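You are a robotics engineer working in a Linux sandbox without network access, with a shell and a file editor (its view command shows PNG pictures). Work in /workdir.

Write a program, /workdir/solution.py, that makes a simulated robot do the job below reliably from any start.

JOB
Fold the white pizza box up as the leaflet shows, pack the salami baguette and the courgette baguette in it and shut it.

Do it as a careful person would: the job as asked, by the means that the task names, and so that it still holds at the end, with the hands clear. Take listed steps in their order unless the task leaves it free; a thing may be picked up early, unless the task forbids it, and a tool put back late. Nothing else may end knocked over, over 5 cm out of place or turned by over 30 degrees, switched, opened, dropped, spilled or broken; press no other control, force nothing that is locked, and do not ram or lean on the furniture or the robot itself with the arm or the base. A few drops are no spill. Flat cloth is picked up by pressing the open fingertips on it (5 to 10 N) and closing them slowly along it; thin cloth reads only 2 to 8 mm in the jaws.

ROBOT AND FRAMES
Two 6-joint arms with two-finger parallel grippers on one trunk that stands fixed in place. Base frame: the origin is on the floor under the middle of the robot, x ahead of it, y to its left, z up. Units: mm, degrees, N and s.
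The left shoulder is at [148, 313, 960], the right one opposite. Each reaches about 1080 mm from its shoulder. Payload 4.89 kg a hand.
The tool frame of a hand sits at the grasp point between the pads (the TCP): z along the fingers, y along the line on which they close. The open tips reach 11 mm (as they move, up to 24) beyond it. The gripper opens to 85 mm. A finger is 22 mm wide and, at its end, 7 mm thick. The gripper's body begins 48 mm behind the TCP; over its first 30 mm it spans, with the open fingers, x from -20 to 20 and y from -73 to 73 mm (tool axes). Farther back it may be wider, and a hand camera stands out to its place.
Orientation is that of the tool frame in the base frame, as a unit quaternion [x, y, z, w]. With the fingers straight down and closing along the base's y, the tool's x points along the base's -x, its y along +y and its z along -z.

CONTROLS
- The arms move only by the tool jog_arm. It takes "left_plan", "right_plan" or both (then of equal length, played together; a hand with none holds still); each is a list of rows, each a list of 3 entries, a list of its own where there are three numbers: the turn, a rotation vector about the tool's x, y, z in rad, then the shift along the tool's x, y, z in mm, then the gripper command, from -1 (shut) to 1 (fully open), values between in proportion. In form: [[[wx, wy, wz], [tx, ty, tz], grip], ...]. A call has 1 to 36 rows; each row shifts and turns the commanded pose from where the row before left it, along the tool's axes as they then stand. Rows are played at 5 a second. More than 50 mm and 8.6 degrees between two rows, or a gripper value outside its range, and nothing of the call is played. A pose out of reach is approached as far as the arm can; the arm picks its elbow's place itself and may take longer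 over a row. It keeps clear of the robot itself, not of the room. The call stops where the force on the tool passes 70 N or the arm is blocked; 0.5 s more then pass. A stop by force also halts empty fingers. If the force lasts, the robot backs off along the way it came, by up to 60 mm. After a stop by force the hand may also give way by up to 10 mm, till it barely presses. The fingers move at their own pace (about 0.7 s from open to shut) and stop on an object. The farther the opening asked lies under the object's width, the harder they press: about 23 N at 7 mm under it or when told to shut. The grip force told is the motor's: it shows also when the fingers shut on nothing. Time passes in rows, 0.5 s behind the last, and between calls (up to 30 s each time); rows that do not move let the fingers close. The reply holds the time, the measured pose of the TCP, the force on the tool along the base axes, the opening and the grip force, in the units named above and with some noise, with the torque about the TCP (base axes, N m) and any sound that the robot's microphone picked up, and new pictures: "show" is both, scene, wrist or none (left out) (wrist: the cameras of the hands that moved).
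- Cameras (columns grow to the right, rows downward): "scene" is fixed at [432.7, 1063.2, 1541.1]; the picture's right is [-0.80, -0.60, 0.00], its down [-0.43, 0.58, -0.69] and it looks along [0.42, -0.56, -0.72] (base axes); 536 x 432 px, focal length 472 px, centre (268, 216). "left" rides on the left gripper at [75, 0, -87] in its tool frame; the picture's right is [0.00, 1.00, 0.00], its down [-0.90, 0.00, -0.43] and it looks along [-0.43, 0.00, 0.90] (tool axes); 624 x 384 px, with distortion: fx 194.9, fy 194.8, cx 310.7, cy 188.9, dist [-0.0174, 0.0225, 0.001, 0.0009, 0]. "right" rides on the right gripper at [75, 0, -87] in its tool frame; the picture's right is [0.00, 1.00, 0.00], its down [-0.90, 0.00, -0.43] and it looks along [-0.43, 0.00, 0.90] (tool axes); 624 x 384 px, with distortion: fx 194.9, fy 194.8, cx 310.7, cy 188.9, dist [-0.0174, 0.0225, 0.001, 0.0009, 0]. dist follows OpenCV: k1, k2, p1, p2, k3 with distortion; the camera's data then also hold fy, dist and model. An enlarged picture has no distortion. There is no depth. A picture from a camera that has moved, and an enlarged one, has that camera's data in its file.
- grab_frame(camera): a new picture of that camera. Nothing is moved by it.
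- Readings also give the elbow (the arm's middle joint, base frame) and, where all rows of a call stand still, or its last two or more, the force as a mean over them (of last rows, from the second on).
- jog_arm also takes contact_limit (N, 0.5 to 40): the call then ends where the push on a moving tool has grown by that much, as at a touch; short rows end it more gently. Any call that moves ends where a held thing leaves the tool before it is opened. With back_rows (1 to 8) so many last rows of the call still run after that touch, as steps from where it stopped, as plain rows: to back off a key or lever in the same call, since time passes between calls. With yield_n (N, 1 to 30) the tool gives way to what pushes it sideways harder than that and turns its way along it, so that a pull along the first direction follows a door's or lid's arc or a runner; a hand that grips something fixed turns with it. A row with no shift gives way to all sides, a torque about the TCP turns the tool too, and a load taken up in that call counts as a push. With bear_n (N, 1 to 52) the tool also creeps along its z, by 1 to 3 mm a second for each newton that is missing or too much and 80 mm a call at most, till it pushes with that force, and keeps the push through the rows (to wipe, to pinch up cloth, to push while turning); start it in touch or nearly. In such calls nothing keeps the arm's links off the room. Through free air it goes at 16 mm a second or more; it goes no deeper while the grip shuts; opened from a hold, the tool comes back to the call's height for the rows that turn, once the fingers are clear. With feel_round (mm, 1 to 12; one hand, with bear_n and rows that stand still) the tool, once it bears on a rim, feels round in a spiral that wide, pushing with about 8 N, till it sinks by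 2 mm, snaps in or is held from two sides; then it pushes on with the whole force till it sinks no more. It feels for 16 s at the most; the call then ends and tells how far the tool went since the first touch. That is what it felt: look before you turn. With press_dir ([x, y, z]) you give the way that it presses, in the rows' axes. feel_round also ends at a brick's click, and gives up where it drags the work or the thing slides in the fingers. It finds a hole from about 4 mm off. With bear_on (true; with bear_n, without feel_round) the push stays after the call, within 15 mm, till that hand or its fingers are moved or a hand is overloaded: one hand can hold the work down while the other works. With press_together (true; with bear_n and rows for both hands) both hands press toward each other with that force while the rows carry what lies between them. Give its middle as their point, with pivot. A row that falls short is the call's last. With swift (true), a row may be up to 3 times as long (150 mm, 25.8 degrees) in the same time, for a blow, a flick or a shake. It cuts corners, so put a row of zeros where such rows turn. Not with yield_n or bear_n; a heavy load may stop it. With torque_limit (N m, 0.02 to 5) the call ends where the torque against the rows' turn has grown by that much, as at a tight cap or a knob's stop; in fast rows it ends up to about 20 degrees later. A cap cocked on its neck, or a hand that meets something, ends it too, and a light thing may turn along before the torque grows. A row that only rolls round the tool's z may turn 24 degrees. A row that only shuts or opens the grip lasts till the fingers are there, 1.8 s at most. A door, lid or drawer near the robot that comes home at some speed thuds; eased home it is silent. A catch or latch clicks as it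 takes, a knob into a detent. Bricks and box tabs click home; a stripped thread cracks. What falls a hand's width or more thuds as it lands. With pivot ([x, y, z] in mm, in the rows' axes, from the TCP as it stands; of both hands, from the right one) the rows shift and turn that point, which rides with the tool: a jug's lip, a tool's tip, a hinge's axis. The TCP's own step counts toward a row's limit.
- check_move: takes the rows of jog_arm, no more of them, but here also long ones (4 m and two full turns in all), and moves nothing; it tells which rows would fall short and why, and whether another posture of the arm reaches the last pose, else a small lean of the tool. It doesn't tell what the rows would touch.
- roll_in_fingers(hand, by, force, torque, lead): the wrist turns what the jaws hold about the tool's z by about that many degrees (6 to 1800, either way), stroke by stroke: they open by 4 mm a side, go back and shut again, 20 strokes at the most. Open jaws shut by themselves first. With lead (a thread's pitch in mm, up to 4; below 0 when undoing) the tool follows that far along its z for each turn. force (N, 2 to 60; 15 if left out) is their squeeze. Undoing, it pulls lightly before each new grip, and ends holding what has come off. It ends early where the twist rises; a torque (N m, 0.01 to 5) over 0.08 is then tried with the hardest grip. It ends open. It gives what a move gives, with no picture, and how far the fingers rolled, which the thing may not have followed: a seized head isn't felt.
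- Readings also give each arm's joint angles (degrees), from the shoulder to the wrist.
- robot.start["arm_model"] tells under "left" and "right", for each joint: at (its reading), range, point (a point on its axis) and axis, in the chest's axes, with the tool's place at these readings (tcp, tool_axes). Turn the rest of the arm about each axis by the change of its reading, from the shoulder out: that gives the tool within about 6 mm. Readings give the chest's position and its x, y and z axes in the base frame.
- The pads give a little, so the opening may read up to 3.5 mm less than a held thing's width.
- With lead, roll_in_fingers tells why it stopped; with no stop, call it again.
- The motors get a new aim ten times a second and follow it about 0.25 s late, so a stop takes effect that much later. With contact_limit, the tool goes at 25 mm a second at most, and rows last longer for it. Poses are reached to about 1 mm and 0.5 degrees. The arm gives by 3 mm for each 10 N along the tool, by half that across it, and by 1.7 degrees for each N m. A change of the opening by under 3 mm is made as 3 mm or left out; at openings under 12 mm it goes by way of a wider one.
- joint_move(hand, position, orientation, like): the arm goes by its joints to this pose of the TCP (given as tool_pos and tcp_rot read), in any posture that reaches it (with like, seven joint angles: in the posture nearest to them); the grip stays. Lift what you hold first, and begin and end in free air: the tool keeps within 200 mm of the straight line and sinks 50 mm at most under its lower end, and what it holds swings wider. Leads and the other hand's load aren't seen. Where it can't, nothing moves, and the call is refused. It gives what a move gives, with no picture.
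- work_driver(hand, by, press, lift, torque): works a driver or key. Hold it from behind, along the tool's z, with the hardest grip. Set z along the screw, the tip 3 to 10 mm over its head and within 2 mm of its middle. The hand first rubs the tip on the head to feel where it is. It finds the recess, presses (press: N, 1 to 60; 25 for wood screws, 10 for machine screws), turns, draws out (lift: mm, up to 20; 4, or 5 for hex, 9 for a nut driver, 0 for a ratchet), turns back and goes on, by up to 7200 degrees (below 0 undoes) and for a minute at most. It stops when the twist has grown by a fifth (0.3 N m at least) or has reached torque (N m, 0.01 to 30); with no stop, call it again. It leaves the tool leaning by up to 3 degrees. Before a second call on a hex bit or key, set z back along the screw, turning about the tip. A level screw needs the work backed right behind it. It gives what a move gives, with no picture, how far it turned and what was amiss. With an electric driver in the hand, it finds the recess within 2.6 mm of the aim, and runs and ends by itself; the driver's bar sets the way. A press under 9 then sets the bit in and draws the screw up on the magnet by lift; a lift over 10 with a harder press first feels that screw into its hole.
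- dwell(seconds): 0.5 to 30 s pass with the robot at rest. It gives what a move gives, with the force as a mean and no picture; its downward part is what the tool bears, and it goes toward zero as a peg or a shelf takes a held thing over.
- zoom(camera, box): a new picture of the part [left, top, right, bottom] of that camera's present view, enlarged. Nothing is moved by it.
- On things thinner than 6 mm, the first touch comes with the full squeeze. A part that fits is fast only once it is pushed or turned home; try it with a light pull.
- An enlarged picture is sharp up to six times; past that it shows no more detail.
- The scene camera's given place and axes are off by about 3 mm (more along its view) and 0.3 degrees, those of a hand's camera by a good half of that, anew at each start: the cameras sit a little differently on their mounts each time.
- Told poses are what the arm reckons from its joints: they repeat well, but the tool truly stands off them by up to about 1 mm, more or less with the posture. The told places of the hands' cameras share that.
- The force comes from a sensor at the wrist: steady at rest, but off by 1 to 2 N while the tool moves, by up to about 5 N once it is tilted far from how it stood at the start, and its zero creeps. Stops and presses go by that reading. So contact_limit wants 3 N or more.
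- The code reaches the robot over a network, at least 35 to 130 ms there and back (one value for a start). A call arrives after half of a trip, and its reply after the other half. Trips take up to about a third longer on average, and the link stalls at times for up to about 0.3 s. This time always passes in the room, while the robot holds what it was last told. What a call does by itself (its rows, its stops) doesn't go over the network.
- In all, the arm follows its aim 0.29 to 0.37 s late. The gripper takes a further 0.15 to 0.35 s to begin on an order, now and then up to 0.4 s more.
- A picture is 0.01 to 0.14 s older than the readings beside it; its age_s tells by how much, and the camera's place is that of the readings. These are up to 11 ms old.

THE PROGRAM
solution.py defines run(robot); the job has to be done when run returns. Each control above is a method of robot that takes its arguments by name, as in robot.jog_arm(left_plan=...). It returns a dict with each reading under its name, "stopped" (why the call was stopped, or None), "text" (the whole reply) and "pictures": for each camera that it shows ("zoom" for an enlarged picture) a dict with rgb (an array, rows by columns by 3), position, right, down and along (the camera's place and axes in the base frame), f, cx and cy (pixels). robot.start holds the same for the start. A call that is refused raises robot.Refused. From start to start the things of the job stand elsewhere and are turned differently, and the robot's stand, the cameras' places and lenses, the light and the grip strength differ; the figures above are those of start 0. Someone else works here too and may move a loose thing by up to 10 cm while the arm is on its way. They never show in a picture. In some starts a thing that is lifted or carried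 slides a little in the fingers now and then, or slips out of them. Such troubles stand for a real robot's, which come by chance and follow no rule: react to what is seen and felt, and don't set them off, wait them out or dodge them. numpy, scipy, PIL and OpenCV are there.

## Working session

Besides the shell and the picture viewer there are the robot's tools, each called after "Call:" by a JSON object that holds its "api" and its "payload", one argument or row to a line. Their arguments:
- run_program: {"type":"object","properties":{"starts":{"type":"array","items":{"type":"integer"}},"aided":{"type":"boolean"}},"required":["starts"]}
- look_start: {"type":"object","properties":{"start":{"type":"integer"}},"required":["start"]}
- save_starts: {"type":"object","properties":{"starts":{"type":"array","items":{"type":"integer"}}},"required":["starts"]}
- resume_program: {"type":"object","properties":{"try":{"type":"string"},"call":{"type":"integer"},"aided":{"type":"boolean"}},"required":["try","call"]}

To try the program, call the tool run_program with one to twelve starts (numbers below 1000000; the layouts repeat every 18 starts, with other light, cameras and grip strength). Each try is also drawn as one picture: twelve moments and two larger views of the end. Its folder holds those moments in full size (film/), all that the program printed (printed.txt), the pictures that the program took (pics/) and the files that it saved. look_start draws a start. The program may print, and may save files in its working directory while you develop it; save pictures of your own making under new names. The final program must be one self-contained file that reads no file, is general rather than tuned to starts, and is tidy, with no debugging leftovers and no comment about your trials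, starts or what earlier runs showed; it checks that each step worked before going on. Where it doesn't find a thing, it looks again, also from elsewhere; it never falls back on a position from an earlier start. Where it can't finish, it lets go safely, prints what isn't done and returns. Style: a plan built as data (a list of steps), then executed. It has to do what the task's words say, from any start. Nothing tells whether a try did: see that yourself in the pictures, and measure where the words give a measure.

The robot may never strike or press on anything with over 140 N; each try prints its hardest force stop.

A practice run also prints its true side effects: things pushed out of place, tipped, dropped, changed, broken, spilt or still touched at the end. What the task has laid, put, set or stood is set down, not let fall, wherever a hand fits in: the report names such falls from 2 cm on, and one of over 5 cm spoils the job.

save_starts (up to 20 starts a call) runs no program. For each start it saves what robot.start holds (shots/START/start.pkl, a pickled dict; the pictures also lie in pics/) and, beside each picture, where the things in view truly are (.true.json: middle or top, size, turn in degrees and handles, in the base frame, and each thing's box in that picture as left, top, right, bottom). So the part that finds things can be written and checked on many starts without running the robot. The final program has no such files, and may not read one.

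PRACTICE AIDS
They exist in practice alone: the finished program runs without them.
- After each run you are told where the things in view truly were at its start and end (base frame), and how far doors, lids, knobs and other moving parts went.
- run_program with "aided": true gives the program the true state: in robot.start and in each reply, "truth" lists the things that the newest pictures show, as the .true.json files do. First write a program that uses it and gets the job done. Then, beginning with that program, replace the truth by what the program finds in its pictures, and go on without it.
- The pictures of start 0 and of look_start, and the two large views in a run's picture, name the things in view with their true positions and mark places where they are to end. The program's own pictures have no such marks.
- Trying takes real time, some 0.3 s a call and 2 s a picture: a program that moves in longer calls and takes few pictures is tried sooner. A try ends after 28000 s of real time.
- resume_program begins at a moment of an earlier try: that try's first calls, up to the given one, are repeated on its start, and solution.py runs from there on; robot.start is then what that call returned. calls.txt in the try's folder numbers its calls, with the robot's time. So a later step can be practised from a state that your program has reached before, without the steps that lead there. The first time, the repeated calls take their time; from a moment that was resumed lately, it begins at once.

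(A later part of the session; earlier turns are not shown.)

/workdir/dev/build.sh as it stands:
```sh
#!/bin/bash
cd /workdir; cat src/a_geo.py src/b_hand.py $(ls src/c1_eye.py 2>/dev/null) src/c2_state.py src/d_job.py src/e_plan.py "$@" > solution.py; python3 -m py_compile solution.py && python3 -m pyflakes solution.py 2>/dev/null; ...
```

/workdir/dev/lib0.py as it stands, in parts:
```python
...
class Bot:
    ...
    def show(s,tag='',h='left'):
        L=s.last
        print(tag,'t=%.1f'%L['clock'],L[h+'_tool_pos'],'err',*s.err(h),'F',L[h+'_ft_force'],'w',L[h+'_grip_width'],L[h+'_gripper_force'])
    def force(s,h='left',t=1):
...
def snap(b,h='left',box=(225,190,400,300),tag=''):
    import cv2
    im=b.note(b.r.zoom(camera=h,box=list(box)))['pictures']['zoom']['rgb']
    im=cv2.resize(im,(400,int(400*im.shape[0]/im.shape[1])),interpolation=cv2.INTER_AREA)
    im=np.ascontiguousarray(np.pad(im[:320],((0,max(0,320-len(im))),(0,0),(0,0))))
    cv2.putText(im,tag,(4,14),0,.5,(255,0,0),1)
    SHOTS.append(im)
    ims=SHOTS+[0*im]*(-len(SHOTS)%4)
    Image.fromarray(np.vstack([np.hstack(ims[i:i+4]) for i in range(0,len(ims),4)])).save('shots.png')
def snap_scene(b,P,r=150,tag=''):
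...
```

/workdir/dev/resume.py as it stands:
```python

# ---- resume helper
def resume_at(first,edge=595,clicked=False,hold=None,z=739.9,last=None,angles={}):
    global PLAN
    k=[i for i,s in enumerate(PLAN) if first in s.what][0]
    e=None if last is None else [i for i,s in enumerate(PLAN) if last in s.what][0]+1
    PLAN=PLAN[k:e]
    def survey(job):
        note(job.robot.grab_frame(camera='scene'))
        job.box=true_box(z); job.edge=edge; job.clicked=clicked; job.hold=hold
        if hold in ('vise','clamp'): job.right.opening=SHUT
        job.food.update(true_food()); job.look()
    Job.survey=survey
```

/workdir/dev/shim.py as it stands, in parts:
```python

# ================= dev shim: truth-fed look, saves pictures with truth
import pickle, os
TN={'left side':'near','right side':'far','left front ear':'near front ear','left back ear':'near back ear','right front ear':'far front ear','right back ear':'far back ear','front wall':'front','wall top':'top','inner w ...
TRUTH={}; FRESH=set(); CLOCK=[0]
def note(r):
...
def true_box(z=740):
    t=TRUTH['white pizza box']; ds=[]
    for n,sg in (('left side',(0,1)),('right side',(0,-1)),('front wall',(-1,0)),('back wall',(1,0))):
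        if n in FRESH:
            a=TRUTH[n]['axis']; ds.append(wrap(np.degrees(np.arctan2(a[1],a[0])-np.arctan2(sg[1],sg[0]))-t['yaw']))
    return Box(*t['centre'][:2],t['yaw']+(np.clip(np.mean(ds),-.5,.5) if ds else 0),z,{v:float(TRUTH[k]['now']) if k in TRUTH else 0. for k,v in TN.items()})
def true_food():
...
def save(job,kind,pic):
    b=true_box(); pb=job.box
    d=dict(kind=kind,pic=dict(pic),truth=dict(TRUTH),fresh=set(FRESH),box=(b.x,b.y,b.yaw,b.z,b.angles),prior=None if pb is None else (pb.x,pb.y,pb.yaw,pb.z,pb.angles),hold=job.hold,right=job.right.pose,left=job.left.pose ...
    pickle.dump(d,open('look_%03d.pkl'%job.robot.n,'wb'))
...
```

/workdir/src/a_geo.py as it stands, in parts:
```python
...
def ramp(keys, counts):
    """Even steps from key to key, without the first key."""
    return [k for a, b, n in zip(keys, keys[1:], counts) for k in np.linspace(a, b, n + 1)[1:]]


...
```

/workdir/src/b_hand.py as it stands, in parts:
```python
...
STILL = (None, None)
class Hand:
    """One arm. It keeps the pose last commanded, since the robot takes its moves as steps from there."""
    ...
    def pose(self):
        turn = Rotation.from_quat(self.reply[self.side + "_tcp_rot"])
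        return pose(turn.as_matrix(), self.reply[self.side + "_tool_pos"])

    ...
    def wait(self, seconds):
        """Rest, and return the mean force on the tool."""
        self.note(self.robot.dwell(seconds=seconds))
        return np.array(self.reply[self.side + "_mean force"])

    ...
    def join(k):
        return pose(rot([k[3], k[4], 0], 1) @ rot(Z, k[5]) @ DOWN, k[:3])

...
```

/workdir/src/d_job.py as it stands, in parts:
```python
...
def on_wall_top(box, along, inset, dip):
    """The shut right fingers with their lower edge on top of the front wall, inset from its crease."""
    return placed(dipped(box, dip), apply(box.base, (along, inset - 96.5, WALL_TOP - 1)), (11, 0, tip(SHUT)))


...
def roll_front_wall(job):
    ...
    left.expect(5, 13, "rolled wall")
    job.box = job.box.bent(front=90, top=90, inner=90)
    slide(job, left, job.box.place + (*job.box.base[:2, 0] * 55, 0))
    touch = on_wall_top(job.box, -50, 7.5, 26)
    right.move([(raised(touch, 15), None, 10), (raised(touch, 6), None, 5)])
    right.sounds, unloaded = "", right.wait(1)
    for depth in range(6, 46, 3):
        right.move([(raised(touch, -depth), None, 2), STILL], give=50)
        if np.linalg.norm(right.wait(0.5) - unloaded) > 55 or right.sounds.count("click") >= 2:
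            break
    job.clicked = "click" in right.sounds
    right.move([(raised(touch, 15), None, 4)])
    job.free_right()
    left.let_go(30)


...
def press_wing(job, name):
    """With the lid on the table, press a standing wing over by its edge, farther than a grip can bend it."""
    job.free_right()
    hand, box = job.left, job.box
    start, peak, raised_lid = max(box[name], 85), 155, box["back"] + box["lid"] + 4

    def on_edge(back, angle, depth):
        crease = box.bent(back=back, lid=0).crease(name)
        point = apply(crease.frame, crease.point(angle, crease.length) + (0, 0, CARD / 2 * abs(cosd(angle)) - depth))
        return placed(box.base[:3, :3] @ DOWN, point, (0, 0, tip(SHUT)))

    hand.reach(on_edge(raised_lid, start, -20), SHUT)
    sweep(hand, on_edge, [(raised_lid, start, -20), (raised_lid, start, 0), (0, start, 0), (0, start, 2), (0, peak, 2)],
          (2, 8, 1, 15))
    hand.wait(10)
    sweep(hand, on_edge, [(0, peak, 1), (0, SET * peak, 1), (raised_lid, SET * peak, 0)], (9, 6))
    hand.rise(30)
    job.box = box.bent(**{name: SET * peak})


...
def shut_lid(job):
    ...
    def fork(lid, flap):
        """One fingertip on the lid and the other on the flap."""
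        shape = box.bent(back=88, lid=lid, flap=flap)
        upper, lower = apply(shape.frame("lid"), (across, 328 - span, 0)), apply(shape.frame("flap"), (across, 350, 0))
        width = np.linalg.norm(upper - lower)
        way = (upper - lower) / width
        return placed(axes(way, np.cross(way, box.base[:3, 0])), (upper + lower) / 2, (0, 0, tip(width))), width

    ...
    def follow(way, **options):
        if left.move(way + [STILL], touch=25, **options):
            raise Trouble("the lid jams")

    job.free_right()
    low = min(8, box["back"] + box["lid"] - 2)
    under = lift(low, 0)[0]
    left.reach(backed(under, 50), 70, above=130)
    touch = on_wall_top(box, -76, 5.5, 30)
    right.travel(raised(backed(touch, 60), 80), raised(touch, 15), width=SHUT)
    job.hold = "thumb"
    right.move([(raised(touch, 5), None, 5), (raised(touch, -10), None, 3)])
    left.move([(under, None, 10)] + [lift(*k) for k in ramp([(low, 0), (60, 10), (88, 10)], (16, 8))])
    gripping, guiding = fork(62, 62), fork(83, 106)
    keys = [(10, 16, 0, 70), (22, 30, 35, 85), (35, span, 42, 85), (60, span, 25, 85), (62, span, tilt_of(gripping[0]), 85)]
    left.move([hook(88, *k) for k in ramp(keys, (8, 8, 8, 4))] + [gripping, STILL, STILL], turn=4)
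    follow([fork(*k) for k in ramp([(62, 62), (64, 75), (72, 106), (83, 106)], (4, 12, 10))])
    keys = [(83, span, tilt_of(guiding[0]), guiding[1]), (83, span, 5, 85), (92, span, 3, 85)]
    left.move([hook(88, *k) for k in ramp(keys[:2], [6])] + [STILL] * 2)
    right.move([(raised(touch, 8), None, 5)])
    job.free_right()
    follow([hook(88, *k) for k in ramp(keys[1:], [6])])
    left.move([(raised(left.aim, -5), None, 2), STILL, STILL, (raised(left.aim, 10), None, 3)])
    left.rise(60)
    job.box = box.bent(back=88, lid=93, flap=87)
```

Call:
{"api": "resume_program", "payload": {
  "try": "041_start0",
  "call": 158,
  "aided": true
}}

```text
start 0: the program ran to its end; ended at 933 s after 231 calls; force stops 0; side effects: none; picture: runs/042_start0/film.png
truly, at the start (base frame, mm): white pizza box middle [843.0, 476.0, 741.0], turned 8.0 degrees; salami baguette middle [715.0, 178.0, 763.0], turned -161.0 degrees; white pizza box inside top [843.0, 478.0, 743.0], turned 8.0 degrees; courgette baguette middle [738.0, 88.0, 763.0], turned -169.0 degrees; white pizza box left back ear middle [711.0, 578.0, 741.0], turned to 0.0 degrees (shut 90.0, open 0.0); white pizza box left lid wing middle [703.0, 697.0, 741.0], turned to 0.0 degrees (shut 90.0, open 0.0); red plug middle [756.0, -58.0, 747.0], turned -81.0 degrees; white pizza box left side middle [729.0, 459.0, 741.0], turned to 0.0 degrees (shut 90.0, open 0.0); serving board middle [727.0, 134.0, 746.0], turned -166.0 degrees; yellow plug middle [758.0, -198.0, 747.0], turned -81.0 degrees; white pizza box lid middle [808.0, 710.0, 741.0], turned to 0.0 degrees (shut 90.0, open 0.0); white pizza box back wall middle [825.0, 595.0, 741.0], turned to -0.0 degrees (shut 90.0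, open 0.0)
truly, at the end (base frame, mm): white pizza box middle [719.0, 464.0, 741.0], turned -2.0 degrees; salami baguette middle [756.0, 462.0, 754.0], turned -92.0 degrees; white pizza box inside top [719.0, 466.0, 743.0], turned -2.0 degrees; courgette baguette middle [683.0, 465.0, 754.0], turned -92.0 degrees; white pizza box lid middle [719.0, 471.0, 786.0], turned to 94.5 degrees (shut 90.0, open 0.0); white pizza box right back ear middle [786.0, 556.0, 765.0], turned to 89.5 degrees (shut 90.0, open 0.0); white pizza box back wall middle [722.0, 562.0, 766.0], turned to 87.5 degrees (shut 90.0, open 0.0); white pizza box right lid wing middle [805.0, 466.0, 767.0], turned to 91.5 degrees (shut 90.0, open 0.0); white pizza box right side middle [810.0, 462.0, 766.0], turned to 91.6 degrees (shut 90.0, open 0.0); white pizza box left back ear middle [657.0, 560.0, 765.0], turned to 89.4 degrees (shut 90.0, open 0.0); white pizza box wall top middle [716.0, 371.0, 790.0], turned to 82.5 degrees (shut 90.0, open 0.0); white pizza box left lid wing middle [632.0, 472.0, 767.0], turned to 90.4 degrees (shut 90.0, open 0.0); white pizza box left side middle [627.0, 467.0, 766.0], turned to 90.2 degrees (shut 90.0, open 0.0); white pizza box inner wall middle [716.0, 375.0, 767.0], turned to 96.6 degrees (shut 90.0, open 0.0); white pizza box lid flap middle [716.0, 379.0, 763.0], turned to 85.2 degrees (shut 90.0, open 0.0); white pizza box right front ear middle [777.0, 369.0, 765.0], turned to 89.6 degrees (shut 90.0, open 0.0)
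truly, parts that move: white pizza box left back ear turns from 90 (shut) to 0 (open) degrees: 0 at the start, -25.3 to 151.6 on the way, 89.4 at the end; white pizza box left lid wing turns from 90 (shut) to 0 (open) degrees: 0 at the start, 0 to 153.8 on the way, 90.4 at the end; white pizza box left side turns from 90 (shut) to 0 (open) degrees: 0 at the start, 0 to 146.5 on the way, 90.2 at the end; white pizza box lid turns from 90 (shut) to 0 (open) degrees: 0 at the start, -3 to 94.5 on the way, 94.5 at the end; white pizza box back wall turns from 90 (shut) to 0 (open) degrees: -0 at the start, -0.4 to 90.5 on the way, 87.5 at the end; white pizza box right back ear turns from 90 (shut) to 0 (open) degrees: 0 at the start, -24.1 to 152.5 on the way, 89.5 at the end; white pizza box right side turns from 90 (shut) to 0 (open) degrees: 0 at the start, 0 to 146.1 on the way, 91.6 at the end; white pizza box right lid wing turns from 90 (shut) to 0 (open) degrees: 0 at the start, 0 to 155.1 on the way, 91.5 at the end
9 far=89 nfe=90 nbe=90 ffe=90 fbe=91 front=90 top=78 inner=101 tilt 0 ['left lid wing', 'lid flap']
[52] t=504 (680.0 460.0 18.1 z739.9) near=89 far=89 nfe=90 nbe=90 ffe=90 fbe=91 front=90 top=76 inner=103 tilt 0 ['left lid wing', 'lid flap']
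[71] t=546 (681.0 460.0 18.1 z739.9) near=90 far=89 nfe=90 nbe=90 ffe=90 fbe=91 front=90 top=76 inner=103 back=32 nw=21 tilt 0 ['lid', 'lid flap', 'right lid wing']
[87] t=585 (681.0 460.0 18.1 z739.9) near=90 far=89 nfe=90 nbe=90 ffe=90 fbe=91 front=90 top=76 inner=103 back=21 nw=83 tilt 0 ['lid', 'lid flap', 'right lid wing']
[103] t=623 (680.0 460.0 18.1 z739.9) near=90 far=89 nfe=90 nbe=90 ffe=90 fbe=91 front=90 top=76 inner=103 back=22 nw=83 fw=80 tilt 0 ['lid', 'lid flap', 'right lid wing']
[119] t=658 (680.0 460.0 18.1 z739.9) near=90 far=89 nfe=90 nbe=90 ffe=90 fbe=91 front=90 top=76 inner=103 back=12 flap=68 nw=83 fw=80 tilt 0 ['lid', 'lid flap', 'right lid wing']
[135] t=688 (713.0 460.0 0.0 z739.9) near=90 far=89 nfe=90 nbe=90 ffe=90 fbe=91 front=90 top=74 inner=104 back=11 flap=68 nw=83 fw=80 tilt 0 ['left front ear', 'lid flap']
[144] t=718 (713.0 461.0 0.6 z739.9) near=90 far=89 nfe=90 nbe=90 ffe=90 fbe=91 front=90 top=74 inner=104 back=8 lid=-2 flap=68 nw=92 fw=80 tilt 0 ['left front ear', 'lid flap']
[153] t=747 (713.0 463.0 -0.5 z739.9) near=90 far=89 nfe=90 nbe=90 ffe=90 fbe=91 front=90 top=74 inner=104 back=7 lid=-2 flap=68 nw=92 fw=93 tilt 0 ['left front ear', 'lid flap']
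grip 49.2 1.9
weight [-0.11 -0.27 -0.96] 49.2 1.8
over [ 0.02 -0.37 -0.66] 49.2 2.4
[174] t=784 (713.0 463.0 -0.5 z739.9) near=90 far=89 nfe=90 nbe=90 ffe=90 fbe=91 front=90 top=74 inner=104 back=7 lid=-2 flap=68 nw=92 fw=93 tilt 0 ['left front ear', 'lid flap']
grip 49.2 2.8
weight [-0.21 -0.14 -0.85] 49.2 1.5
over [-0.07 -0.52 -0.61] 49.2 2.2
[195] t=823 (713.0 463.0 -0.5 z739.9) near=90 far=89 nfe=90 nbe=90 ffe=90 fbe=91 front=90 top=74 inner=104 back=7 lid=-2 flap=68 nw=92 fw=93 tilt 0 ['left front ear', 'lid flap']
   [203] STOP stopped in row 27 (left hand): the force on the tool changed by as muc
Trying to shut the lid: the lid jams.
[212] t=874 (715.0 464.0 0.5 z739.9) near=90 far=89 nfe=90 nbe=89 ffe=90 fbe=89 front=89 top=82 inner=97 back=45 lid=42 flap=68 nw=92 fw=92 tilt 0 ['front wall', 'left front ear']
[231] t=933 (719.0 464.0 -1.7 z739.9) near=90 far=92 nfe=90 nbe=89 ffe=90 fbe=90 front=90 top=82 inner=97 back=88 lid=94 flap=85 nw=90 fw=92 tilt 0 ['front wall', 'left front ear']
The box is folded, packed and shut.
```

```bash
cd /workdir; head -12 runs/042_start0/printed.txt | cut -c1-200; wc -l runs/042_start0/calls.txt; sed -n 193,214p runs/042_start0/calls.txt | tr '\n' ';'; ls runs/042_start0 runs/042_start0/pics | head -60 | tr '\n' ' '; grep -v "^STOP" runs/039_start15/printed.txt | tail -22 | cut -c1-230
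```

```text
[4] t=407 (668.0 522.0 -31.5 z739.9) near=88 far=87 nfe=91 nbe=90 ffe=90 fbe=91 tilt 0 ['inner wall', 'left lid wing', 'lid flap', 'wall top']
   [7] STOP stopped in row 14 (left hand): the force on the tool changed by as muc
   [29] heard click, click
[40] t=481 (714.0 494.0 -31.5 z739.9) near=89 far=89 nfe=90 nbe=90 ffe=90 fbe=91 front=90 top=78 inner=101 tilt 0 ['left lid wing', 'lid flap']
[52] t=504 (680.0 460.0 18.1 z739.9) near=89 far=89 nfe=90 nbe=90 ffe=90 fbe=91 front=90 top=76 inner=103 tilt 0 ['left lid wing', 'lid flap']
[71] t=546 (681.0 460.0 18.1 z739.9) near=90 far=89 nfe=90 nbe=90 ffe=90 fbe=91 front=90 top=76 inner=103 back=32 nw=21 tilt 0 ['lid', 'lid flap', 'right lid wing']
[87] t=585 (681.0 460.0 18.1 z739.9) near=90 far=89 nfe=90 nbe=90 ffe=90 fbe=91 front=90 top=76 inner=103 back=21 nw=83 tilt 0 ['lid', 'lid flap', 'right lid wing']
[103] t=623 (680.0 460.0 18.1 z739.9) near=90 far=89 nfe=90 nbe=90 ffe=90 fbe=91 front=90 top=76 inner=103 back=22 nw=83 fw=80 tilt 0 ['lid', 'lid flap', 'right lid wing']
[119] t=658 (680.0 460.0 18.1 z739.9) near=90 far=89 nfe=90 nbe=90 ffe=90 fbe=91 front=90 top=76 inner=103 back=12 flap=68 nw=83 fw=80 tilt 0 ['lid', 'lid flap', 'right lid wing']
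[135] t=688 (713.0 460.0 0.0 z739.9) near=90 far=89 nfe=90 nbe=90 ffe=90 fbe=91 front=90 top=74 inner=104 back=11 flap=68 nw=83 fw=80 tilt 0 ['left front ear', 'lid flap']
[144] t=718 (713.0 461.0 0.6 z739.9) near=90 far=89 nfe=90 nbe=90 ffe=90 fbe=91 front=90 top=74 inner=104 back=8 lid=-2 flap=68 nw=92 fw=80 tilt 0 ['left front ear', 'lid flap']
[153] t=747 (713.0 463.0 -0.5 z739.9) near=90 far=89 nfe=90 nbe=90 ffe=90 fbe=91 front=90 top=74 inner=104 back=7 lid=-2 flap=68 nw=92 fw=93 tilt 0 ['left front ear', 'lid flap']
389 runs/042_start0/calls.txt
193 474.4 s jog_arm;194 475.5 s dwell;195 477.0 s jog_arm;196 479.8 s jog_arm;197 480.8 s dwell;198 480.9 s zoom;199 483.0 s jog_arm;200 484.7 s jog_arm;201 486.7 s jog_arm;202 488.8 s jog_arm;203 489.9 s dwell;204 496.2 s jog_arm;205 498.1 s jog_arm;206 499.2 s dwell;207 500.7 s jog_arm;208 503.5 s jog_arm;209 504.5 s dwell;210 504.6 s zoom;211 509.3 s jog_arm;212 510.9 s jog_arm;213 513.0 s jog_arm;214 514.0 s dwell;runs/042_start0: calls.txt film film.png look_004.pkl look_040.pkl look_052.pkl look_071.pkl look_087.pkl look_103.pkl look_119.pkl look_135.pkl look_144.pkl look_153.pkl look_156.pkl look_174.pkl look_177.pkl look_195.pkl look_212.pkl look_231.pkl pics printed.txt solution.py  runs/042_start0/pics: 193_zoom.json 193_zoom.png 194_scene.json 194_scene.png 197_zoom.json 197_zoom.png 236_zoom.json 236_zoom.png 249_zoom.json 249_zoom.png 269_zoom.json 269_zoom.png 286_zoom.json 286_zoom.png 303_zoom.json 303_zoom.png 320_zoom.json 320_zoom.png 337_zoom.json 337_zoom.png 347_zoom.json 347_zoom.png 357_zoom.json 357_zoom.png 360_zoom.json 360_zoom.png 379_zoom.json 379_zoom.png 382_zoom.json 382_zoom.png 401_zoom.json 401_zoom.png 419_zoom.json 419_zoom.png 439_zoom.json (88, 10) t=761.3 F [0.8, 1.7, 0.2] w 70.4 [([718.0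, 462.0, 741.0], 0.0, 0)] BW=89 FW=89 IW=88 LBE=90 LFE=90 LLW=94 LS=90 L=9 LF=69 RLW=94 RS=90 WT=91
(88, 22, 30, 35, 85) t=765.0 F [2.0, 2.7, 0.5] w 84.0 [([718.0, 462.0, 741.0], 0.0, 0)] BW=90 FW=89 IW=88 LBE=90 LFE=90 LLW=94 LS=90 L=19 LF=69 RLW=94 RS=90 WT=91
(88, 35, 58, 42, 85) t=767.7 F [2.1, 2.8, 1.0] w 84.0 [([718.0, 462.0, 741.0], 0.0, 0)] BW=90 FW=89 IW=88 LFE=90 LLW=94 LS=90 L=32 LF=69 RBE=90 RLW=94 RS=90 WT=91
(88, 60, 58, 25, 85) t=770.5 F [1.6, 2.6, 0.3] w 84.0 [([718.0, 462.0, 742.0], 0.0, 0)] BW=90 FW=89 IW=88 LFE=90 LLW=94 LS=90 L=58 LF=69 RBE=90 RLW=94 RS=90 WT=91
fork t=772.7 F [0.7, 0.7, 0.7] w 73.1 [([718.0, 462.0, 741.0], 0.0, 0)] BW=90 FW=89 IW=88 LFE=90 LLW=94 LS=90 L=60 LF=69 RBE=90 RLW=94 RS=90 WT=91
(88, 64, 75) t=774.7 F [2.2, 0.3, 0.7] w 70.4 [([718.0, 462.0, 741.0], 0.0, 0)] BW=90 FW=89 IW=88 LFE=90 LLW=94 LS=90 L=64 LF=76 RBE=90 RLW=94 RS=90 WT=91
 t=774.7 [740.8, 419.2, 867.9] err [2.4, -0.1, -4.0] [-0.2, 0.1, -0.1] F [2.2, 0.3, 0.7] w 70.4 0.6
(88, 72, 106) t=778.1 F [1.8, -2.0, 1.4] w 58.4 [([718.0, 462.0, 741.0], 0.0, 0)] BW=86 FW=89 IW=88 LFE=90 LLW=93 LS=90 L=76 LF=100 RBE=89 RLW=94 RS=90 WT=91
 t=778.1 [740.8, 412.7, 848.0] err [2.4, -0.6, -3.9] [-0.1, 0.1, -0.3] F [1.8, -2.0, 1.4] w 58.4 1.7
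(88, 78, 106) t=780.4 F [0.5, -1.8, 0.8] w 58.4 [([717.0, 462.0, 741.0], 0.0, 0)] BW=86 FW=89 IW=88 LFE=90 LLW=93 LS=90 L=81 LF=99 RBE=89 RLW=93 RS=90 WT=91
 t=780.4 [740.9, 406.7, 832.5] err [2.4, -0.9, -3.7] [-0.4, -0.0, -0.2] F [0.5, -1.8, 0.8] w 58.4 1.3
(88, 83, 106) t=782.8 F [0.1, -0.2, 4.8] w 58.9 [([717.0, 462.0, 741.0], 1.0, 0)] BW=86 FW=89 IW=88 LFE=90 LLW=93 LS=90 L=84 LF=102 RBE=89 RLW=93 RS=90 WT=91
 t=782.8 [740.7, 404.9, 821.1] err [2.2, 0.8, -1.6] [-0.8, 0.2, -0.4] F [0.1, -0.2, 4.8] w 58.9 2.3
released flap t=785.6 F [0.5, 5.7, 4.8] w 85.6 [([718.0, 461.0, 741.0], 0.0, 0)] BW=87 FW=89 IW=88 LFE=90 LLW=93 LS=90 L=84 LF=101 RBE=89 RLW=93 RS=90 WT=91
right off t=788.2 F [0.9, 1.7, 0.0] w 85.1 [([719.0, 462.0, 741.0], -1.0, 0)] BW=87 FW=89 IW=88 LFE=90 LLW=93 LS=90 L=86 LF=90 RBE=89 RLW=93 RS=90 WT=91
down t=790.5 F [1.1, 0.9, 0.3] w 85.1 [([719.0, 462.0, 741.0], -1.0, 0)] BW=88 FW=89 IW=88 LFE=90 LLW=93 LS=90 L=94 LF=86 RBE=89 RLW=93 RS=90 WT=91
press t=792.3 F [0.6, 1.0, 4.1] w 85.6 [([719.0, 462.0, 741.0], -1.0, 0)] BW=88 FW=89 IW=88 LFE=90 LLW=93 LS=90 L=94 LF=85 RBE=89 RLW=93 RS=90 WT=91
press t=794.1 F [-0.3, 2.5, 7.1] w 86.5 [([719.0, 462.0, 741.0], -1.0, 0)] BW=90 FW=89 IW=88 LFE=90 LLW=93 LS=90 L=92 LF=88 RBE=90 RLW=93 RS=90 WT=91
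off t=797.5 F [1.1, 1.2, -1.0] w 85.1 [([719.0, 462.0, 741.0], -1.0, 0)] BW=88 FW=89 IW=88 LFE=90 LLW=93 LS=90 L=94 LF=86 RBE=90 RLW=93 RS=90 WT=91
later t=823.3 F [1.7, 0.9, -0.8] w 85.1 [([719.0, 462.0, 741.0], -1.0, 0)] BW=88 FW=89 IW=88 LFE=90 LLW=93 LS=90 L=94 LF=86 RBE=90 RLW=93 RS=90 WT=91
later t=849.1 F [1.7, 0.7, -1.0] w 85.1 [([719.0, 462.0, 741.0], -1.0, 0)] BW=88 FW=89 IW=88 LFE=90 LLW=93 LS=90 L=94 LF=86 RBE=90 RLW=93 RS=90 WT=91
later t=874.9 F [1.2, 0.6, -0.6] w 85.1 [([719.0, 462.0, 741.0], -1.0, 0)] BW=88 FW=89 IW=88 LFE=90 LLW=93 LS=90 L=94 LF=86 RBE=90 RLW=93 RS=90 WT=91
```

View /workdir/runs/042_start0/film.png

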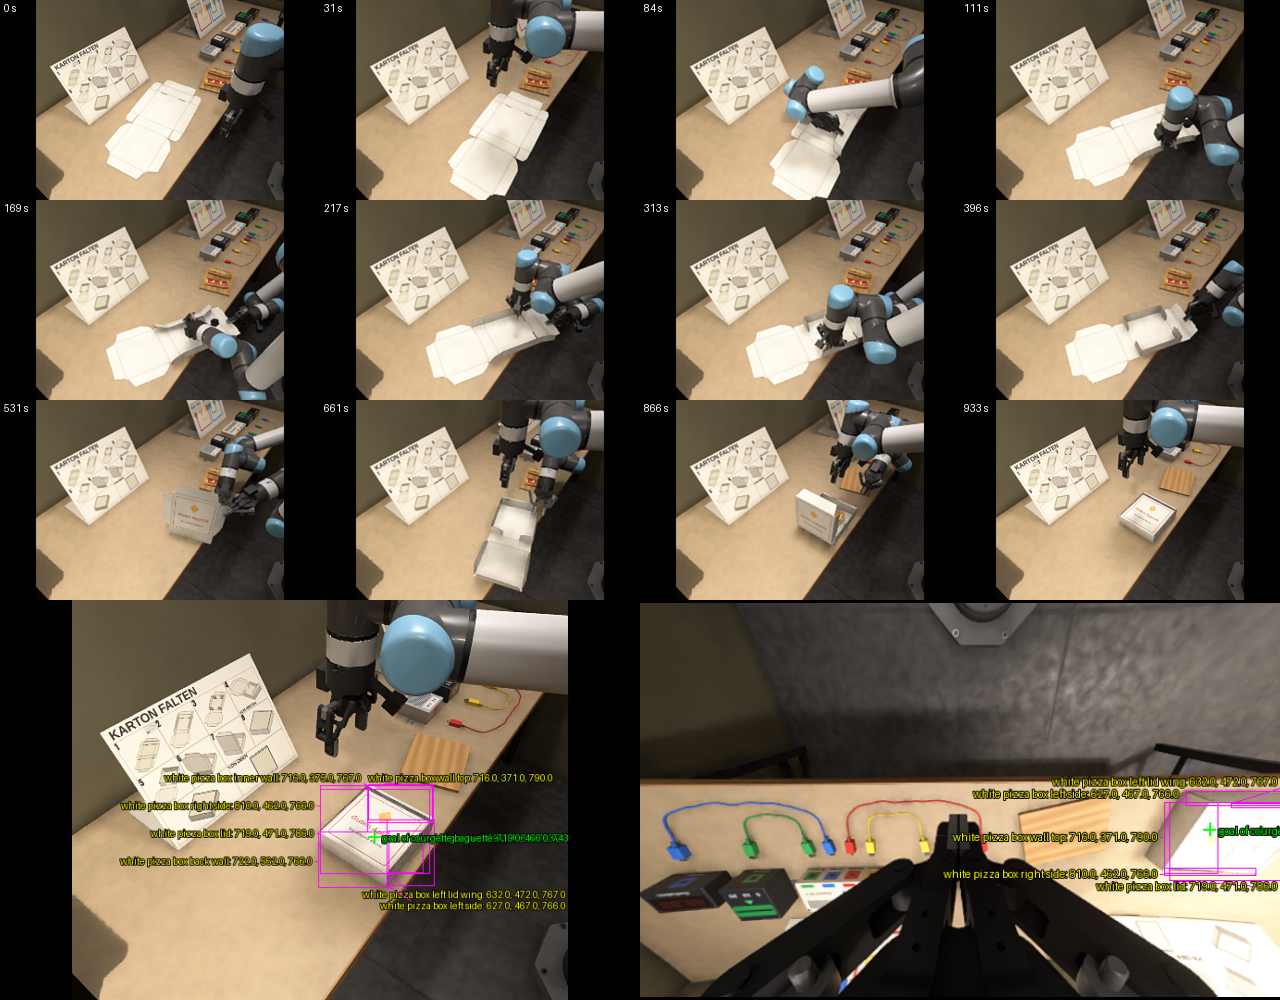

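```bash
cd /workdir && sed -n 350,364p runs/042_start0/calls.txt | tr '\n' ';'; cat >> dev/resume.py <<'EOF'
SHOTS=[]
def shot(job,cam,box,tag):
    from PIL import Image
    im=job.robot.zoom(camera=cam,box=[int(v) for v in box])['pictures']['zoom']['rgb']
    im=cv2.resize(im,(400,int(400*im.shape[0]/im.shape[1])),interpolation=cv2.INTER_AREA)
    im=np.ascontiguousarray(np.pad(im[:320],((0,max(0,320-len(im))),(0,0),(0,0))))
    cv2.putText(im,tag,(4,14),0,.5,(255,0,0),1); SHOTS.append(im)
    ims=SHOTS+[0*im]*(-len(SHOTS)%4)
    Image.fromarray(np.vstack([np.hstack(ims[i:i+4]) for i in range(0,len(ims),4)])).save('shots.png')
def trace(when,chunk=3,cam='left',box=(160,40,464,280)):
    """log truth between chunks of the moves chosen by when(hand,way,options)"""
    plain=Hand.move
    def move(hand,way,**kw):
        if not when(hand,way,kw): return plain(hand,way,**kw)
        for i in range(0,len(way),chunk):
            r=plain(hand,way[i:i+chunk],**kw); F=hand.reply[hand.side+'_ft_force']
            shot(hand,cam,box,str(len(SHOTS))); b=true_box()
            print(len(SHOTS)-1,'wp',i+chunk,'F',F,'err',np.round(hand.pose[:3,3]-hand.aim[:3,3],1),'w',hand.width,'(%.0f %.0f %.1f)'%tuple(b.place),' '.join('%s=%.0f'%(n,b[n]) for n in ('near','far','top','back','lid','flap','near wing','far wing')))
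            if r: return r
        return False
    Hand.move=move
EOF
cat > /tmp/r.py <<'EOF'
resume_at("shut the lid",clicked=True)
TRIES=1
trace(lambda h,way,kw: kw.get('touch')==25)
EOF
dev/build.sh dev/shim.py dev/resume.py /tmp/r.py
```

```text
350 817.5 s jog_arm;351 821.6 s jog_arm;352 822.6 s dwell;353 822.7 s zoom;354 825.4 s jog_arm;355 827.4 s jog_arm;356 831.9 s jog_arm;357 834.0 s jog_arm;358 840.6 s jog_arm;359 849.4 s jog_arm;360 850.8 s jog_arm;361 856.7 s jog_arm;362 859.4 s jog_arm;363 860.5 s dwell;364 862.0 s jog_arm;
```

Call:
{"api": "resume_program", "payload": {
  "try": "042_start0",
  "call": 353,
  "aided": true
}}

```text
start 0: the program ran to its end; ended at 898 s after 44 calls; force stops 0; side effects: none; picture: runs/043_start0/film.png
truly, at the start (base frame, mm): white pizza box middle [843.0, 476.0, 741.0], turned 8.0 degrees; salami baguette middle [715.0, 178.0, 763.0], turned -161.0 degrees; white pizza box inside top [843.0, 478.0, 743.0], turned 8.0 degrees; courgette baguette middle [738.0, 88.0, 763.0], turned -169.0 degrees; white pizza box left back ear middle [711.0, 578.0, 741.0], turned to 0.0 degrees (shut 90.0, open 0.0); white pizza box left lid wing middle [703.0, 697.0, 741.0], turned to 0.0 degrees (shut 90.0, open 0.0); red plug middle [756.0, -58.0, 747.0], turned -81.0 degrees; white pizza box left side middle [729.0, 459.0, 741.0], turned to 0.0 degrees (shut 90.0, open 0.0); serving board middle [727.0, 134.0, 746.0], turned -166.0 degrees; yellow plug middle [758.0, -198.0, 747.0], turned -81.0 degrees; white pizza box lid middle [808.0, 710.0, 741.0], turned to 0.0 degrees (shut 90.0, open 0.0); white pizza box back wall middle [825.0, 595.0, 741.0], turned to -0.0 degrees (shut 90.0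, open 0.0)
truly, at the end (base frame, mm): white pizza box middle [719.0, 459.0, 741.0], turned 2.0 degrees; salami baguette middle [756.0, 460.0, 754.0], turned -88.0 degrees; white pizza box inside top [719.0, 461.0, 743.0], turned 2.0 degrees; courgette baguette middle [684.0, 457.0, 754.0], turned -88.0 degrees; white pizza box lid flap middle [717.0, 519.0, 968.0], turned to 33.2 degrees (shut 90.0, open 0.0); white pizza box lid middle [716.0, 559.0, 868.0], turned to 53.8 degrees (shut 90.0, open 0.0); white pizza box right lid wing middle [803.0, 543.0, 865.0], turned to 91.9 degrees (shut 90.0, open 0.0); white pizza box left lid wing middle [630.0, 537.0, 865.0], turned to 91.5 degrees (shut 90.0, open 0.0); white pizza box right back ear middle [781.0, 555.0, 766.0], turned to 88.1 degrees (shut 90.0, open 0.0); white pizza box back wall middle [716.0, 570.0, 761.0], turned to 52.5 degrees (shut 90.0, open 0.0); white pizza box right side middle [811.0, 462.0, 766.0], turned to 89.1 degrees (shut 90.0, open 0.0); white pizza box left back ear middle [652.0, 550.0, 765.0], turned to 89.7 degrees (shut 90.0, open 0.0); white pizza box wall top middle [722.0, 365.0, 790.0], turned to 87.1 degrees (shut 90.0, open 0.0); white pizza box left side middle [628.0, 456.0, 766.0], turned to 90.2 degrees (shut 90.0, open 0.0); white pizza box right front ear middle [785.0, 368.0, 766.0], turned to 89.6 degrees (shut 90.0, open 0.0); white pizza box inner wall middle [722.0, 369.0, 766.0], turned to 92.0 degrees (shut 90.0, open 0.0)
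truly, parts that move: white pizza box left back ear turns from 90 (shut) to 0 (open) degrees: 0 at the start, 0 to 90.2 on the way, 89.7 at the end; white pizza box left lid wing turns from 90 (shut) to 0 (open) degrees: 0 at the start, 0 to 153.8 on the way, 91.5 at the end; white pizza box left side turns from 90 (shut) to 0 (open) degrees: 0 at the start, 0 to 91.6 on the way, 90.2 at the end; white pizza box lid turns from 90 (shut) to 0 (open) degrees: 0 at the start, -3 to 87 on the way, 53.8 at the end; white pizza box back wall turns from 90 (shut) to 0 (open) degrees: -0 at the start, -0.3 to 90.5 on the way, 52.5 at the end; white pizza box right back ear turns from 90 (shut) to 0 (open) degrees: 90.8 at the start, 88.1 to 90.8 on the way, 88.1 at the end; white pizza box right side turns from 90 (shut) to 0 (open) degrees: 87.1 at the start, 87.1 to 89.1 on the way, 89.1 at the end; white pizza box right front ear turns from 90 (shut) to 0 (open) degrees: 89.7 at the start, 89.6 to 90.2 on the way, 89.6 at the end
[4] t=825 (713.0 463.0 -0.5 z739.9) near=90 far=89 nbe=90 ffe=90 fbe=91 front=90 top=74 inner=104 back=7 lid=-2 nw=92 fw=93 tilt 0 ['left front ear', 'lid flap']
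0 wp 3 F [0.1, 0.8, -1.3] err [ 0.8 -1.4  0.1] w 69.6 (713 463 -0.5) near=90 far=89 top=74 back=90 lid=60 flap=70 near wing=92 far wing=93
1 wp 6 F [1.2, -0.1, -1.0] err [ 0.5 -1.1  0.4] w 67.2 (713 463 -0.5) near=90 far=89 top=74 back=90 lid=63 flap=76 near wing=92 far wing=93
2 wp 9 F [1.8, -0.6, -0.3] err [ 0.1 -1.3  0.8] w 64.8 (713 463 -0.5) near=90 far=89 top=74 back=87 lid=68 flap=77 near wing=92 far wing=93
3 wp 12 F [2.0, -1.0, 0.3] err [ 0.  -1.3 -0. ] w 62.4 (713 463 -0.5) near=90 far=89 top=74 back=85 lid=72 flap=81 near wing=92 far wing=92
4 wp 15 F [-0.3, -1.6, 0.4] err [ 0.1 -1.6  0.2] w 59.7 (713 463 -0.5) near=90 far=89 top=74 back=85 lid=74 flap=88 near wing=92 far wing=92
5 wp 18 F [0.3, 0.4, 5.0] err [ 0.8 -1.3  2.5] w 60.0 (713 463 -0.5) near=90 far=89 top=74 back=85 lid=75 flap=91 near wing=92 far wing=92
6 wp 21 F [-2.5, 2.1, 16.2] err [ 1.1 -0.3  7.4] w 62.1 (713 463 -0.5) near=90 far=89 top=80 back=85 lid=75 flap=91 near wing=92 far wing=92
7 wp 24 F [-3.5, 0.6, 21.6] err [ 1.3 -0.2 10.8] w 63.3 (713 463 -0.5) near=90 far=89 top=86 back=85 lid=77 flap=93 near wing=92 far wing=92
8 wp 27 F [-2.7, 0.0, 23.2] err [ 1.3 -0.7 11. ] w 62.7 (713 463 -0.5) near=90 far=89 top=87 back=85 lid=78 flap=93 near wing=92 far wing=92
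9 wp 3 F [0.9, 0.2, 1.0] err [ 0.8 -0.7  0.1] w 85.2 (719 459 1.7) near=90 far=89 top=87 back=90 lid=84 flap=55 near wing=92 far wing=92
10 wp 6 F [-1.0, 2.5, 7.4] err [1.  0.7 3.2] w 85.5 (719 459 1.7) near=90 far=89 top=87 back=90 lid=87 flap=32 near wing=92 far wing=92
11 wp 9 F [-1.0, 2.3, 7.2] err [1.  0.4 3. ] w 85.5 (719 459 1.7) near=90 far=89 top=87 back=90 lid=87 flap=30 near wing=92 far wing=92
[44] t=898 (719.0 459.0 1.7 z739.9) near=90 far=89 nfe=90 nbe=90 ffe=90 fbe=88 front=89 top=87 inner=92 back=52 lid=54 flap=33 nw=92 fw=92 tilt 0 ['front wall', 'left front ear']
Stopped: could not shut the lid. Not done: shut the lid.
```

View /workdir/runs/043_start0/shots.png

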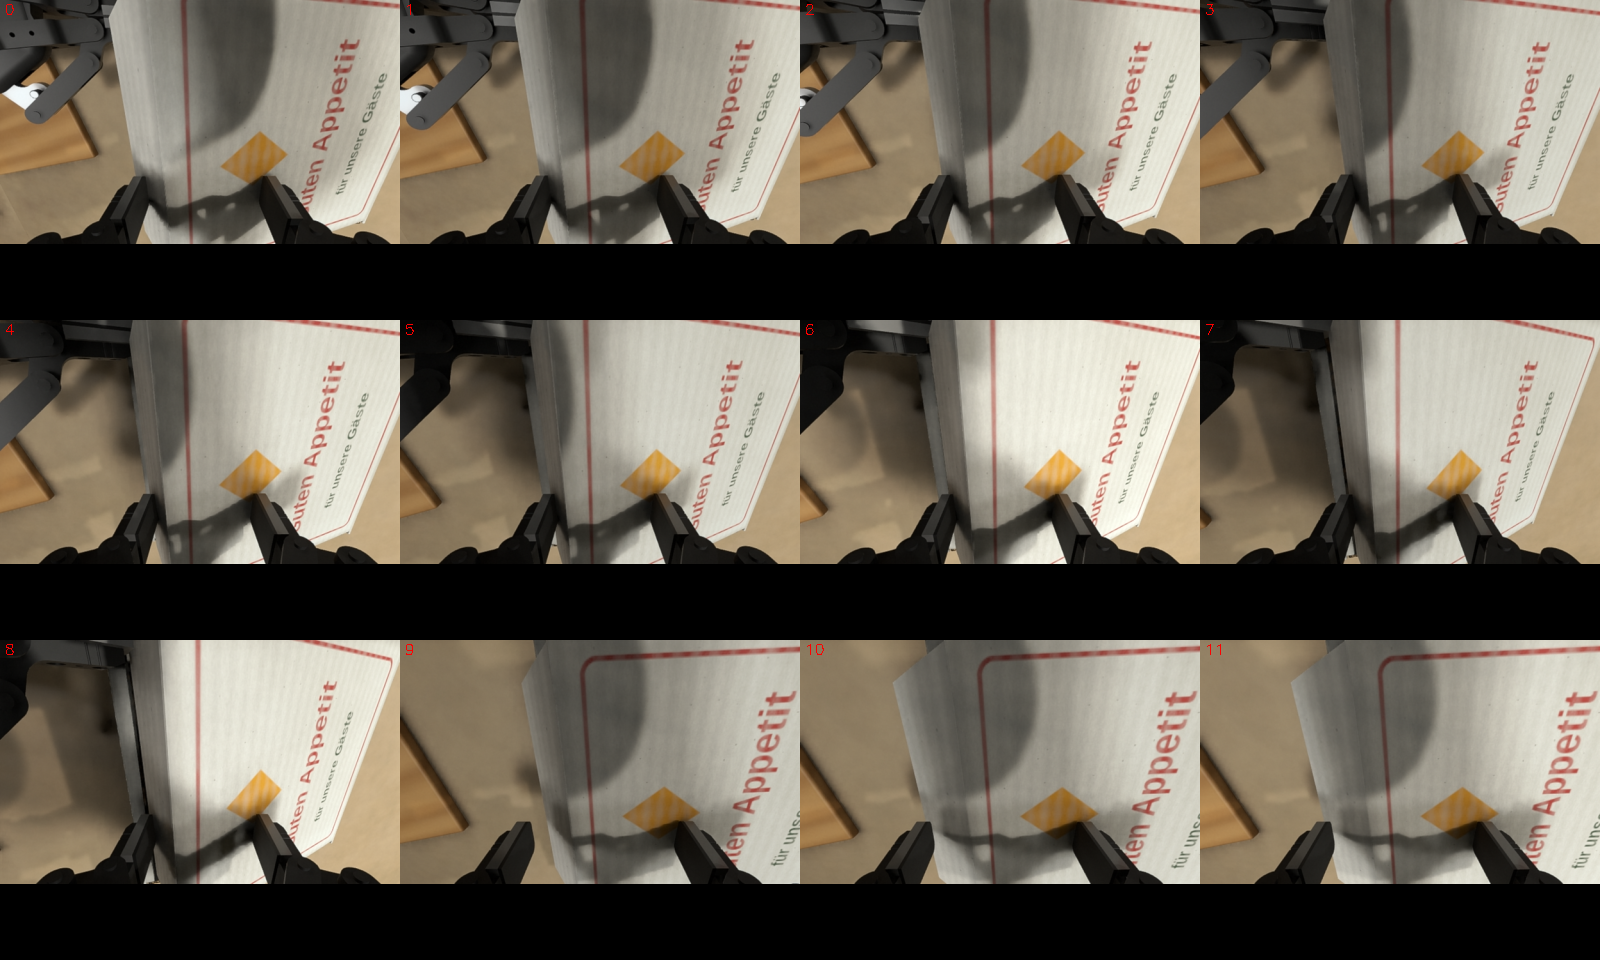

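```bash
cd /workdir && python3 - <<'EOF'
p='src/d_job.py'; s=open(p).read()
s=s.replace("touch = on_wall_top(box, -76, 5.5, 30)","touch = on_wall_top(box, -83, 3, 28)")
s=s.replace("gripping, guiding = fork(62, 62), fork(83, 106)","flap = box[\"flap\"] - 6\n    gripping, guiding = fork(62, flap), fork(83, 118)")
s=s.replace("ramp([(62, 62), (64, 75), (72, 106), (83, 106)], (4, 12, 10))","ramp([(62, flap), (64, 78), (72, 118), (83, 118)], (5, 14, 10))")
s=s.replace("left.move(way + [STILL], touch=25, **options)","left.move(way + [STILL], touch=14, **options)")
s=s.replace("max(box[name], 85), 155,","max(box[name], 85), 158,")
s=s.replace('''        if np.linalg.norm(right.wait(0.5) - unloaded) > 55 or right.sounds.count("click") >= 2:
            break
''','''        if np.linalg.norm(right.wait(0.5) - unloaded) > (38 if "click" in right.sounds else 55):
            break
    right.wait(5)
''')
open(p,'w').write(s)
EOF
cat > /tmp/r.py <<'EOF'
resume_at("shut the lid",clicked=True)
TRIES=1
trace(lambda h,way,kw: kw.get('touch')==14)
EOF
sed -i 's/job.box=true_box(z); job.edge=edge;/job.box=true_box(z); FIX.update(angles); job.edge=edge;/' dev/resume.py
sed -i "s/else 0. for k,v in TN.items()/else FIX.get(v,0.) for k,v in TN.items()/; s/^TRUTH={};/FIX={}; TRUTH={};/" dev/shim.py
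sed -i 's/clicked=True)/clicked=True,angles={"flap":68})/' /tmp/r.py
dev/build.sh dev/shim.py dev/resume.py /tmp/r.py
```

```text
(no output)
```

Call:
{"api": "resume_program", "payload": {
  "try": "042_start0",
  "call": 353,
  "aided": true
}}

```text
start 0: the program ran to its end; ended at 898 s after 46 calls; force stops 0; side effects: none; picture: runs/044_start0/film.png
truly, at the start (base frame, mm): white pizza box middle [843.0, 476.0, 741.0], turned 8.0 degrees; salami baguette middle [715.0, 178.0, 763.0], turned -161.0 degrees; white pizza box inside top [843.0, 478.0, 743.0], turned 8.0 degrees; courgette baguette middle [738.0, 88.0, 763.0], turned -169.0 degrees; white pizza box left back ear middle [711.0, 578.0, 741.0], turned to 0.0 degrees (shut 90.0, open 0.0); white pizza box left lid wing middle [703.0, 697.0, 741.0], turned to 0.0 degrees (shut 90.0, open 0.0); red plug middle [756.0, -58.0, 747.0], turned -81.0 degrees; white pizza box left side middle [729.0, 459.0, 741.0], turned to 0.0 degrees (shut 90.0, open 0.0); serving board middle [727.0, 134.0, 746.0], turned -166.0 degrees; yellow plug middle [758.0, -198.0, 747.0], turned -81.0 degrees; white pizza box lid middle [808.0, 710.0, 741.0], turned to 0.0 degrees (shut 90.0, open 0.0); white pizza box back wall middle [825.0, 595.0, 741.0], turned to -0.0 degrees (shut 90.0, open 0.0)
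truly, at the end (base frame, mm): white pizza box middle [713.0, 464.0, 741.0], turned 0.0 degrees; salami baguette middle [749.0, 464.0, 754.0], turned -90.0 degrees; white pizza box inside top [713.0, 466.0, 743.0], turned 0.0 degrees; courgette baguette middle [677.0, 464.0, 754.0], turned -90.0 degrees; white pizza box lid middle [713.0, 471.0, 786.0], turned to 94.5 degrees (shut 90.0, open 0.0); white pizza box right back ear middle [777.0, 558.0, 766.0], turned to 89.8 degrees (shut 90.0, open 0.0); white pizza box back wall middle [713.0, 562.0, 766.0], turned to 87.5 degrees (shut 90.0, open 0.0); white pizza box right lid wing middle [799.0, 469.0, 767.0], turned to 91.3 degrees (shut 90.0, open 0.0); white pizza box right side middle [804.0, 464.0, 766.0], turned to 89.6 degrees (shut 90.0, open 0.0); white pizza box left back ear middle [648.0, 558.0, 765.0], turned to 89.4 degrees (shut 90.0, open 0.0); white pizza box wall top middle [713.0, 371.0, 790.0], turned to 74.3 degrees (shut 90.0, open 0.0); white pizza box left lid wing middle [626.0, 469.0, 767.0], turned to 91.1 degrees (shut 90.0, open 0.0); white pizza box left side middle [621.0, 464.0, 766.0], turned to 90.2 degrees (shut 90.0, open 0.0); white pizza box inner wall middle [713.0, 374.0, 768.0], turned to 104.5 degrees (shut 90.0, open 0.0); white pizza box lid flap middle [713.0, 379.0, 763.0], turned to 85.3 degrees (shut 90.0, open 0.0); white pizza box front wall middle [713.0, 367.0, 766.0], turned to 89.7 degrees (shut 90.0, open 0.0)
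truly, parts that move: white pizza box left back ear turns from 90 (shut) to 0 (open) degrees: 0 at the start, 0 to 90.1 on the way, 89.4 at the end; white pizza box left lid wing turns from 90 (shut) to 0 (open) degrees: 0 at the start, 0 to 92 on the way, 91.1 at the end; white pizza box left side turns from 90 (shut) to 0 (open) degrees: 0 at the start, 0 to 90.2 on the way, 90.2 at the end; white pizza box lid turns from 90 (shut) to 0 (open) degrees: 0 at the start, -1.6 to 94.5 on the way, 94.5 at the end; white pizza box back wall turns from 90 (shut) to 0 (open) degrees: -0 at the start, -0 to 90.5 on the way, 87.5 at the end; white pizza box right back ear turns from 90 (shut) to 0 (open) degrees: 90.6 at the start, 89.1 to 90.6 on the way, 89.8 at the end; white pizza box right side turns from 90 (shut) to 0 (open) degrees: 88.7 at the start, 88.7 to 89.6 on the way, 89.6 at the end; white pizza box wall top turns from 90 (shut) to 0 (open) degrees: 74.3 at the start, 74.3 to 74.3 on the way, 74.3 at the end
[4] t=825 (713.0 463.0 -0.5 z739.9) near=90 far=89 nfe=90 nbe=90 fbe=91 front=90 top=74 inner=104 back=7 lid=-2 flap=68 nw=92 fw=93 tilt 0 ['lid flap', 'right front ear']
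0 wp 3 F [0.4, -0.6, -1.0] err [-0.5 -0.4 -0.1] w 69.9 (713 463 -0.5) near=90 far=89 top=74 back=90 lid=60 flap=72 near wing=92 far wing=93
1 wp 6 F [0.4, -0.3, -0.6] err [-0.4 -1.   0.2] w 67.2 (713 463 -0.5) near=90 far=89 top=74 back=89 lid=63 flap=76 near wing=92 far wing=93
2 wp 9 F [1.7, -0.1, -0.7] err [-0.9 -0.7  0.4] w 64.5 (713 463 -0.5) near=90 far=89 top=74 back=86 lid=68 flap=78 near wing=92 far wing=93
3 wp 12 F [-0.1, -1.1, -0.5] err [-0.6 -1.2 -0. ] w 62.1 (713 463 -0.5) near=90 far=89 top=74 back=85 lid=71 flap=82 near wing=92 far wing=92
4 wp 15 F [1.6, -3.0, 0.3] err [-0.5 -1.1 -0. ] w 57.6 (713 464 -0.5) near=90 far=89 top=74 back=85 lid=73 flap=92 near wing=92 far wing=92
5 wp 18 F [2.1, -3.5, 1.1] err [-0.5 -1.6  0.7] w 54.3 (713 464 -0.5) near=90 far=89 top=74 back=85 lid=74 flap=100 near wing=92 far wing=92
6 wp 21 F [0.7, -2.2, 0.7] err [-0.6 -2.   0.3] w 54.3 (713 464 -0.5) near=90 far=89 top=74 back=86 lid=76 flap=102 near wing=92 far wing=92
7 wp 24 F [1.9, -2.4, 0.6] err [-0.9 -1.9  0.7] w 54.3 (713 464 0.0) near=90 far=89 top=74 back=86 lid=79 flap=103 near wing=91 far wing=92
8 wp 27 F [1.9, -2.7, 0.8] err [-0.9 -1.8  0.3] w 54.3 (713 464 0.0) near=90 far=89 top=74 back=86 lid=82 flap=103 near wing=91 far wing=91
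9 wp 30 F [-0.2, -2.3, 0.2] err [-0.8 -2.4  0.4] w 54.3 (713 464 0.0) near=90 far=89 top=74 back=86 lid=84 flap=102 near wing=91 far wing=91
10 wp 3 F [0.5, 0.2, 0.0] err [-0.5 -1.6 -0.2] w 85.2 (713 464 0.0) near=90 far=89 top=74 back=87 lid=88 flap=90 near wing=91 far wing=91
11 wp 6 F [1.1, 0.2, 0.2] err [-0.2 -1.1 -0.3] w 85.2 (713 464 0.0) near=90 far=89 top=74 back=87 lid=92 flap=87 near wing=91 far wing=91
12 wp 9 F [0.9, 0.7, 0.2] err [-0.2 -1.1 -0.5] w 85.2 (713 464 0.0) near=90 far=89 top=74 back=87 lid=92 flap=87 near wing=91 far wing=91
[46] t=898 (713.0 464.0 0.0 z739.9) near=90 far=90 nfe=90 nbe=89 fbe=90 front=90 top=74 inner=104 back=88 lid=94 flap=85 nw=91 fw=91 tilt 0 ['left front ear', 'right front ear']
The box is folded, packed and shut.
```

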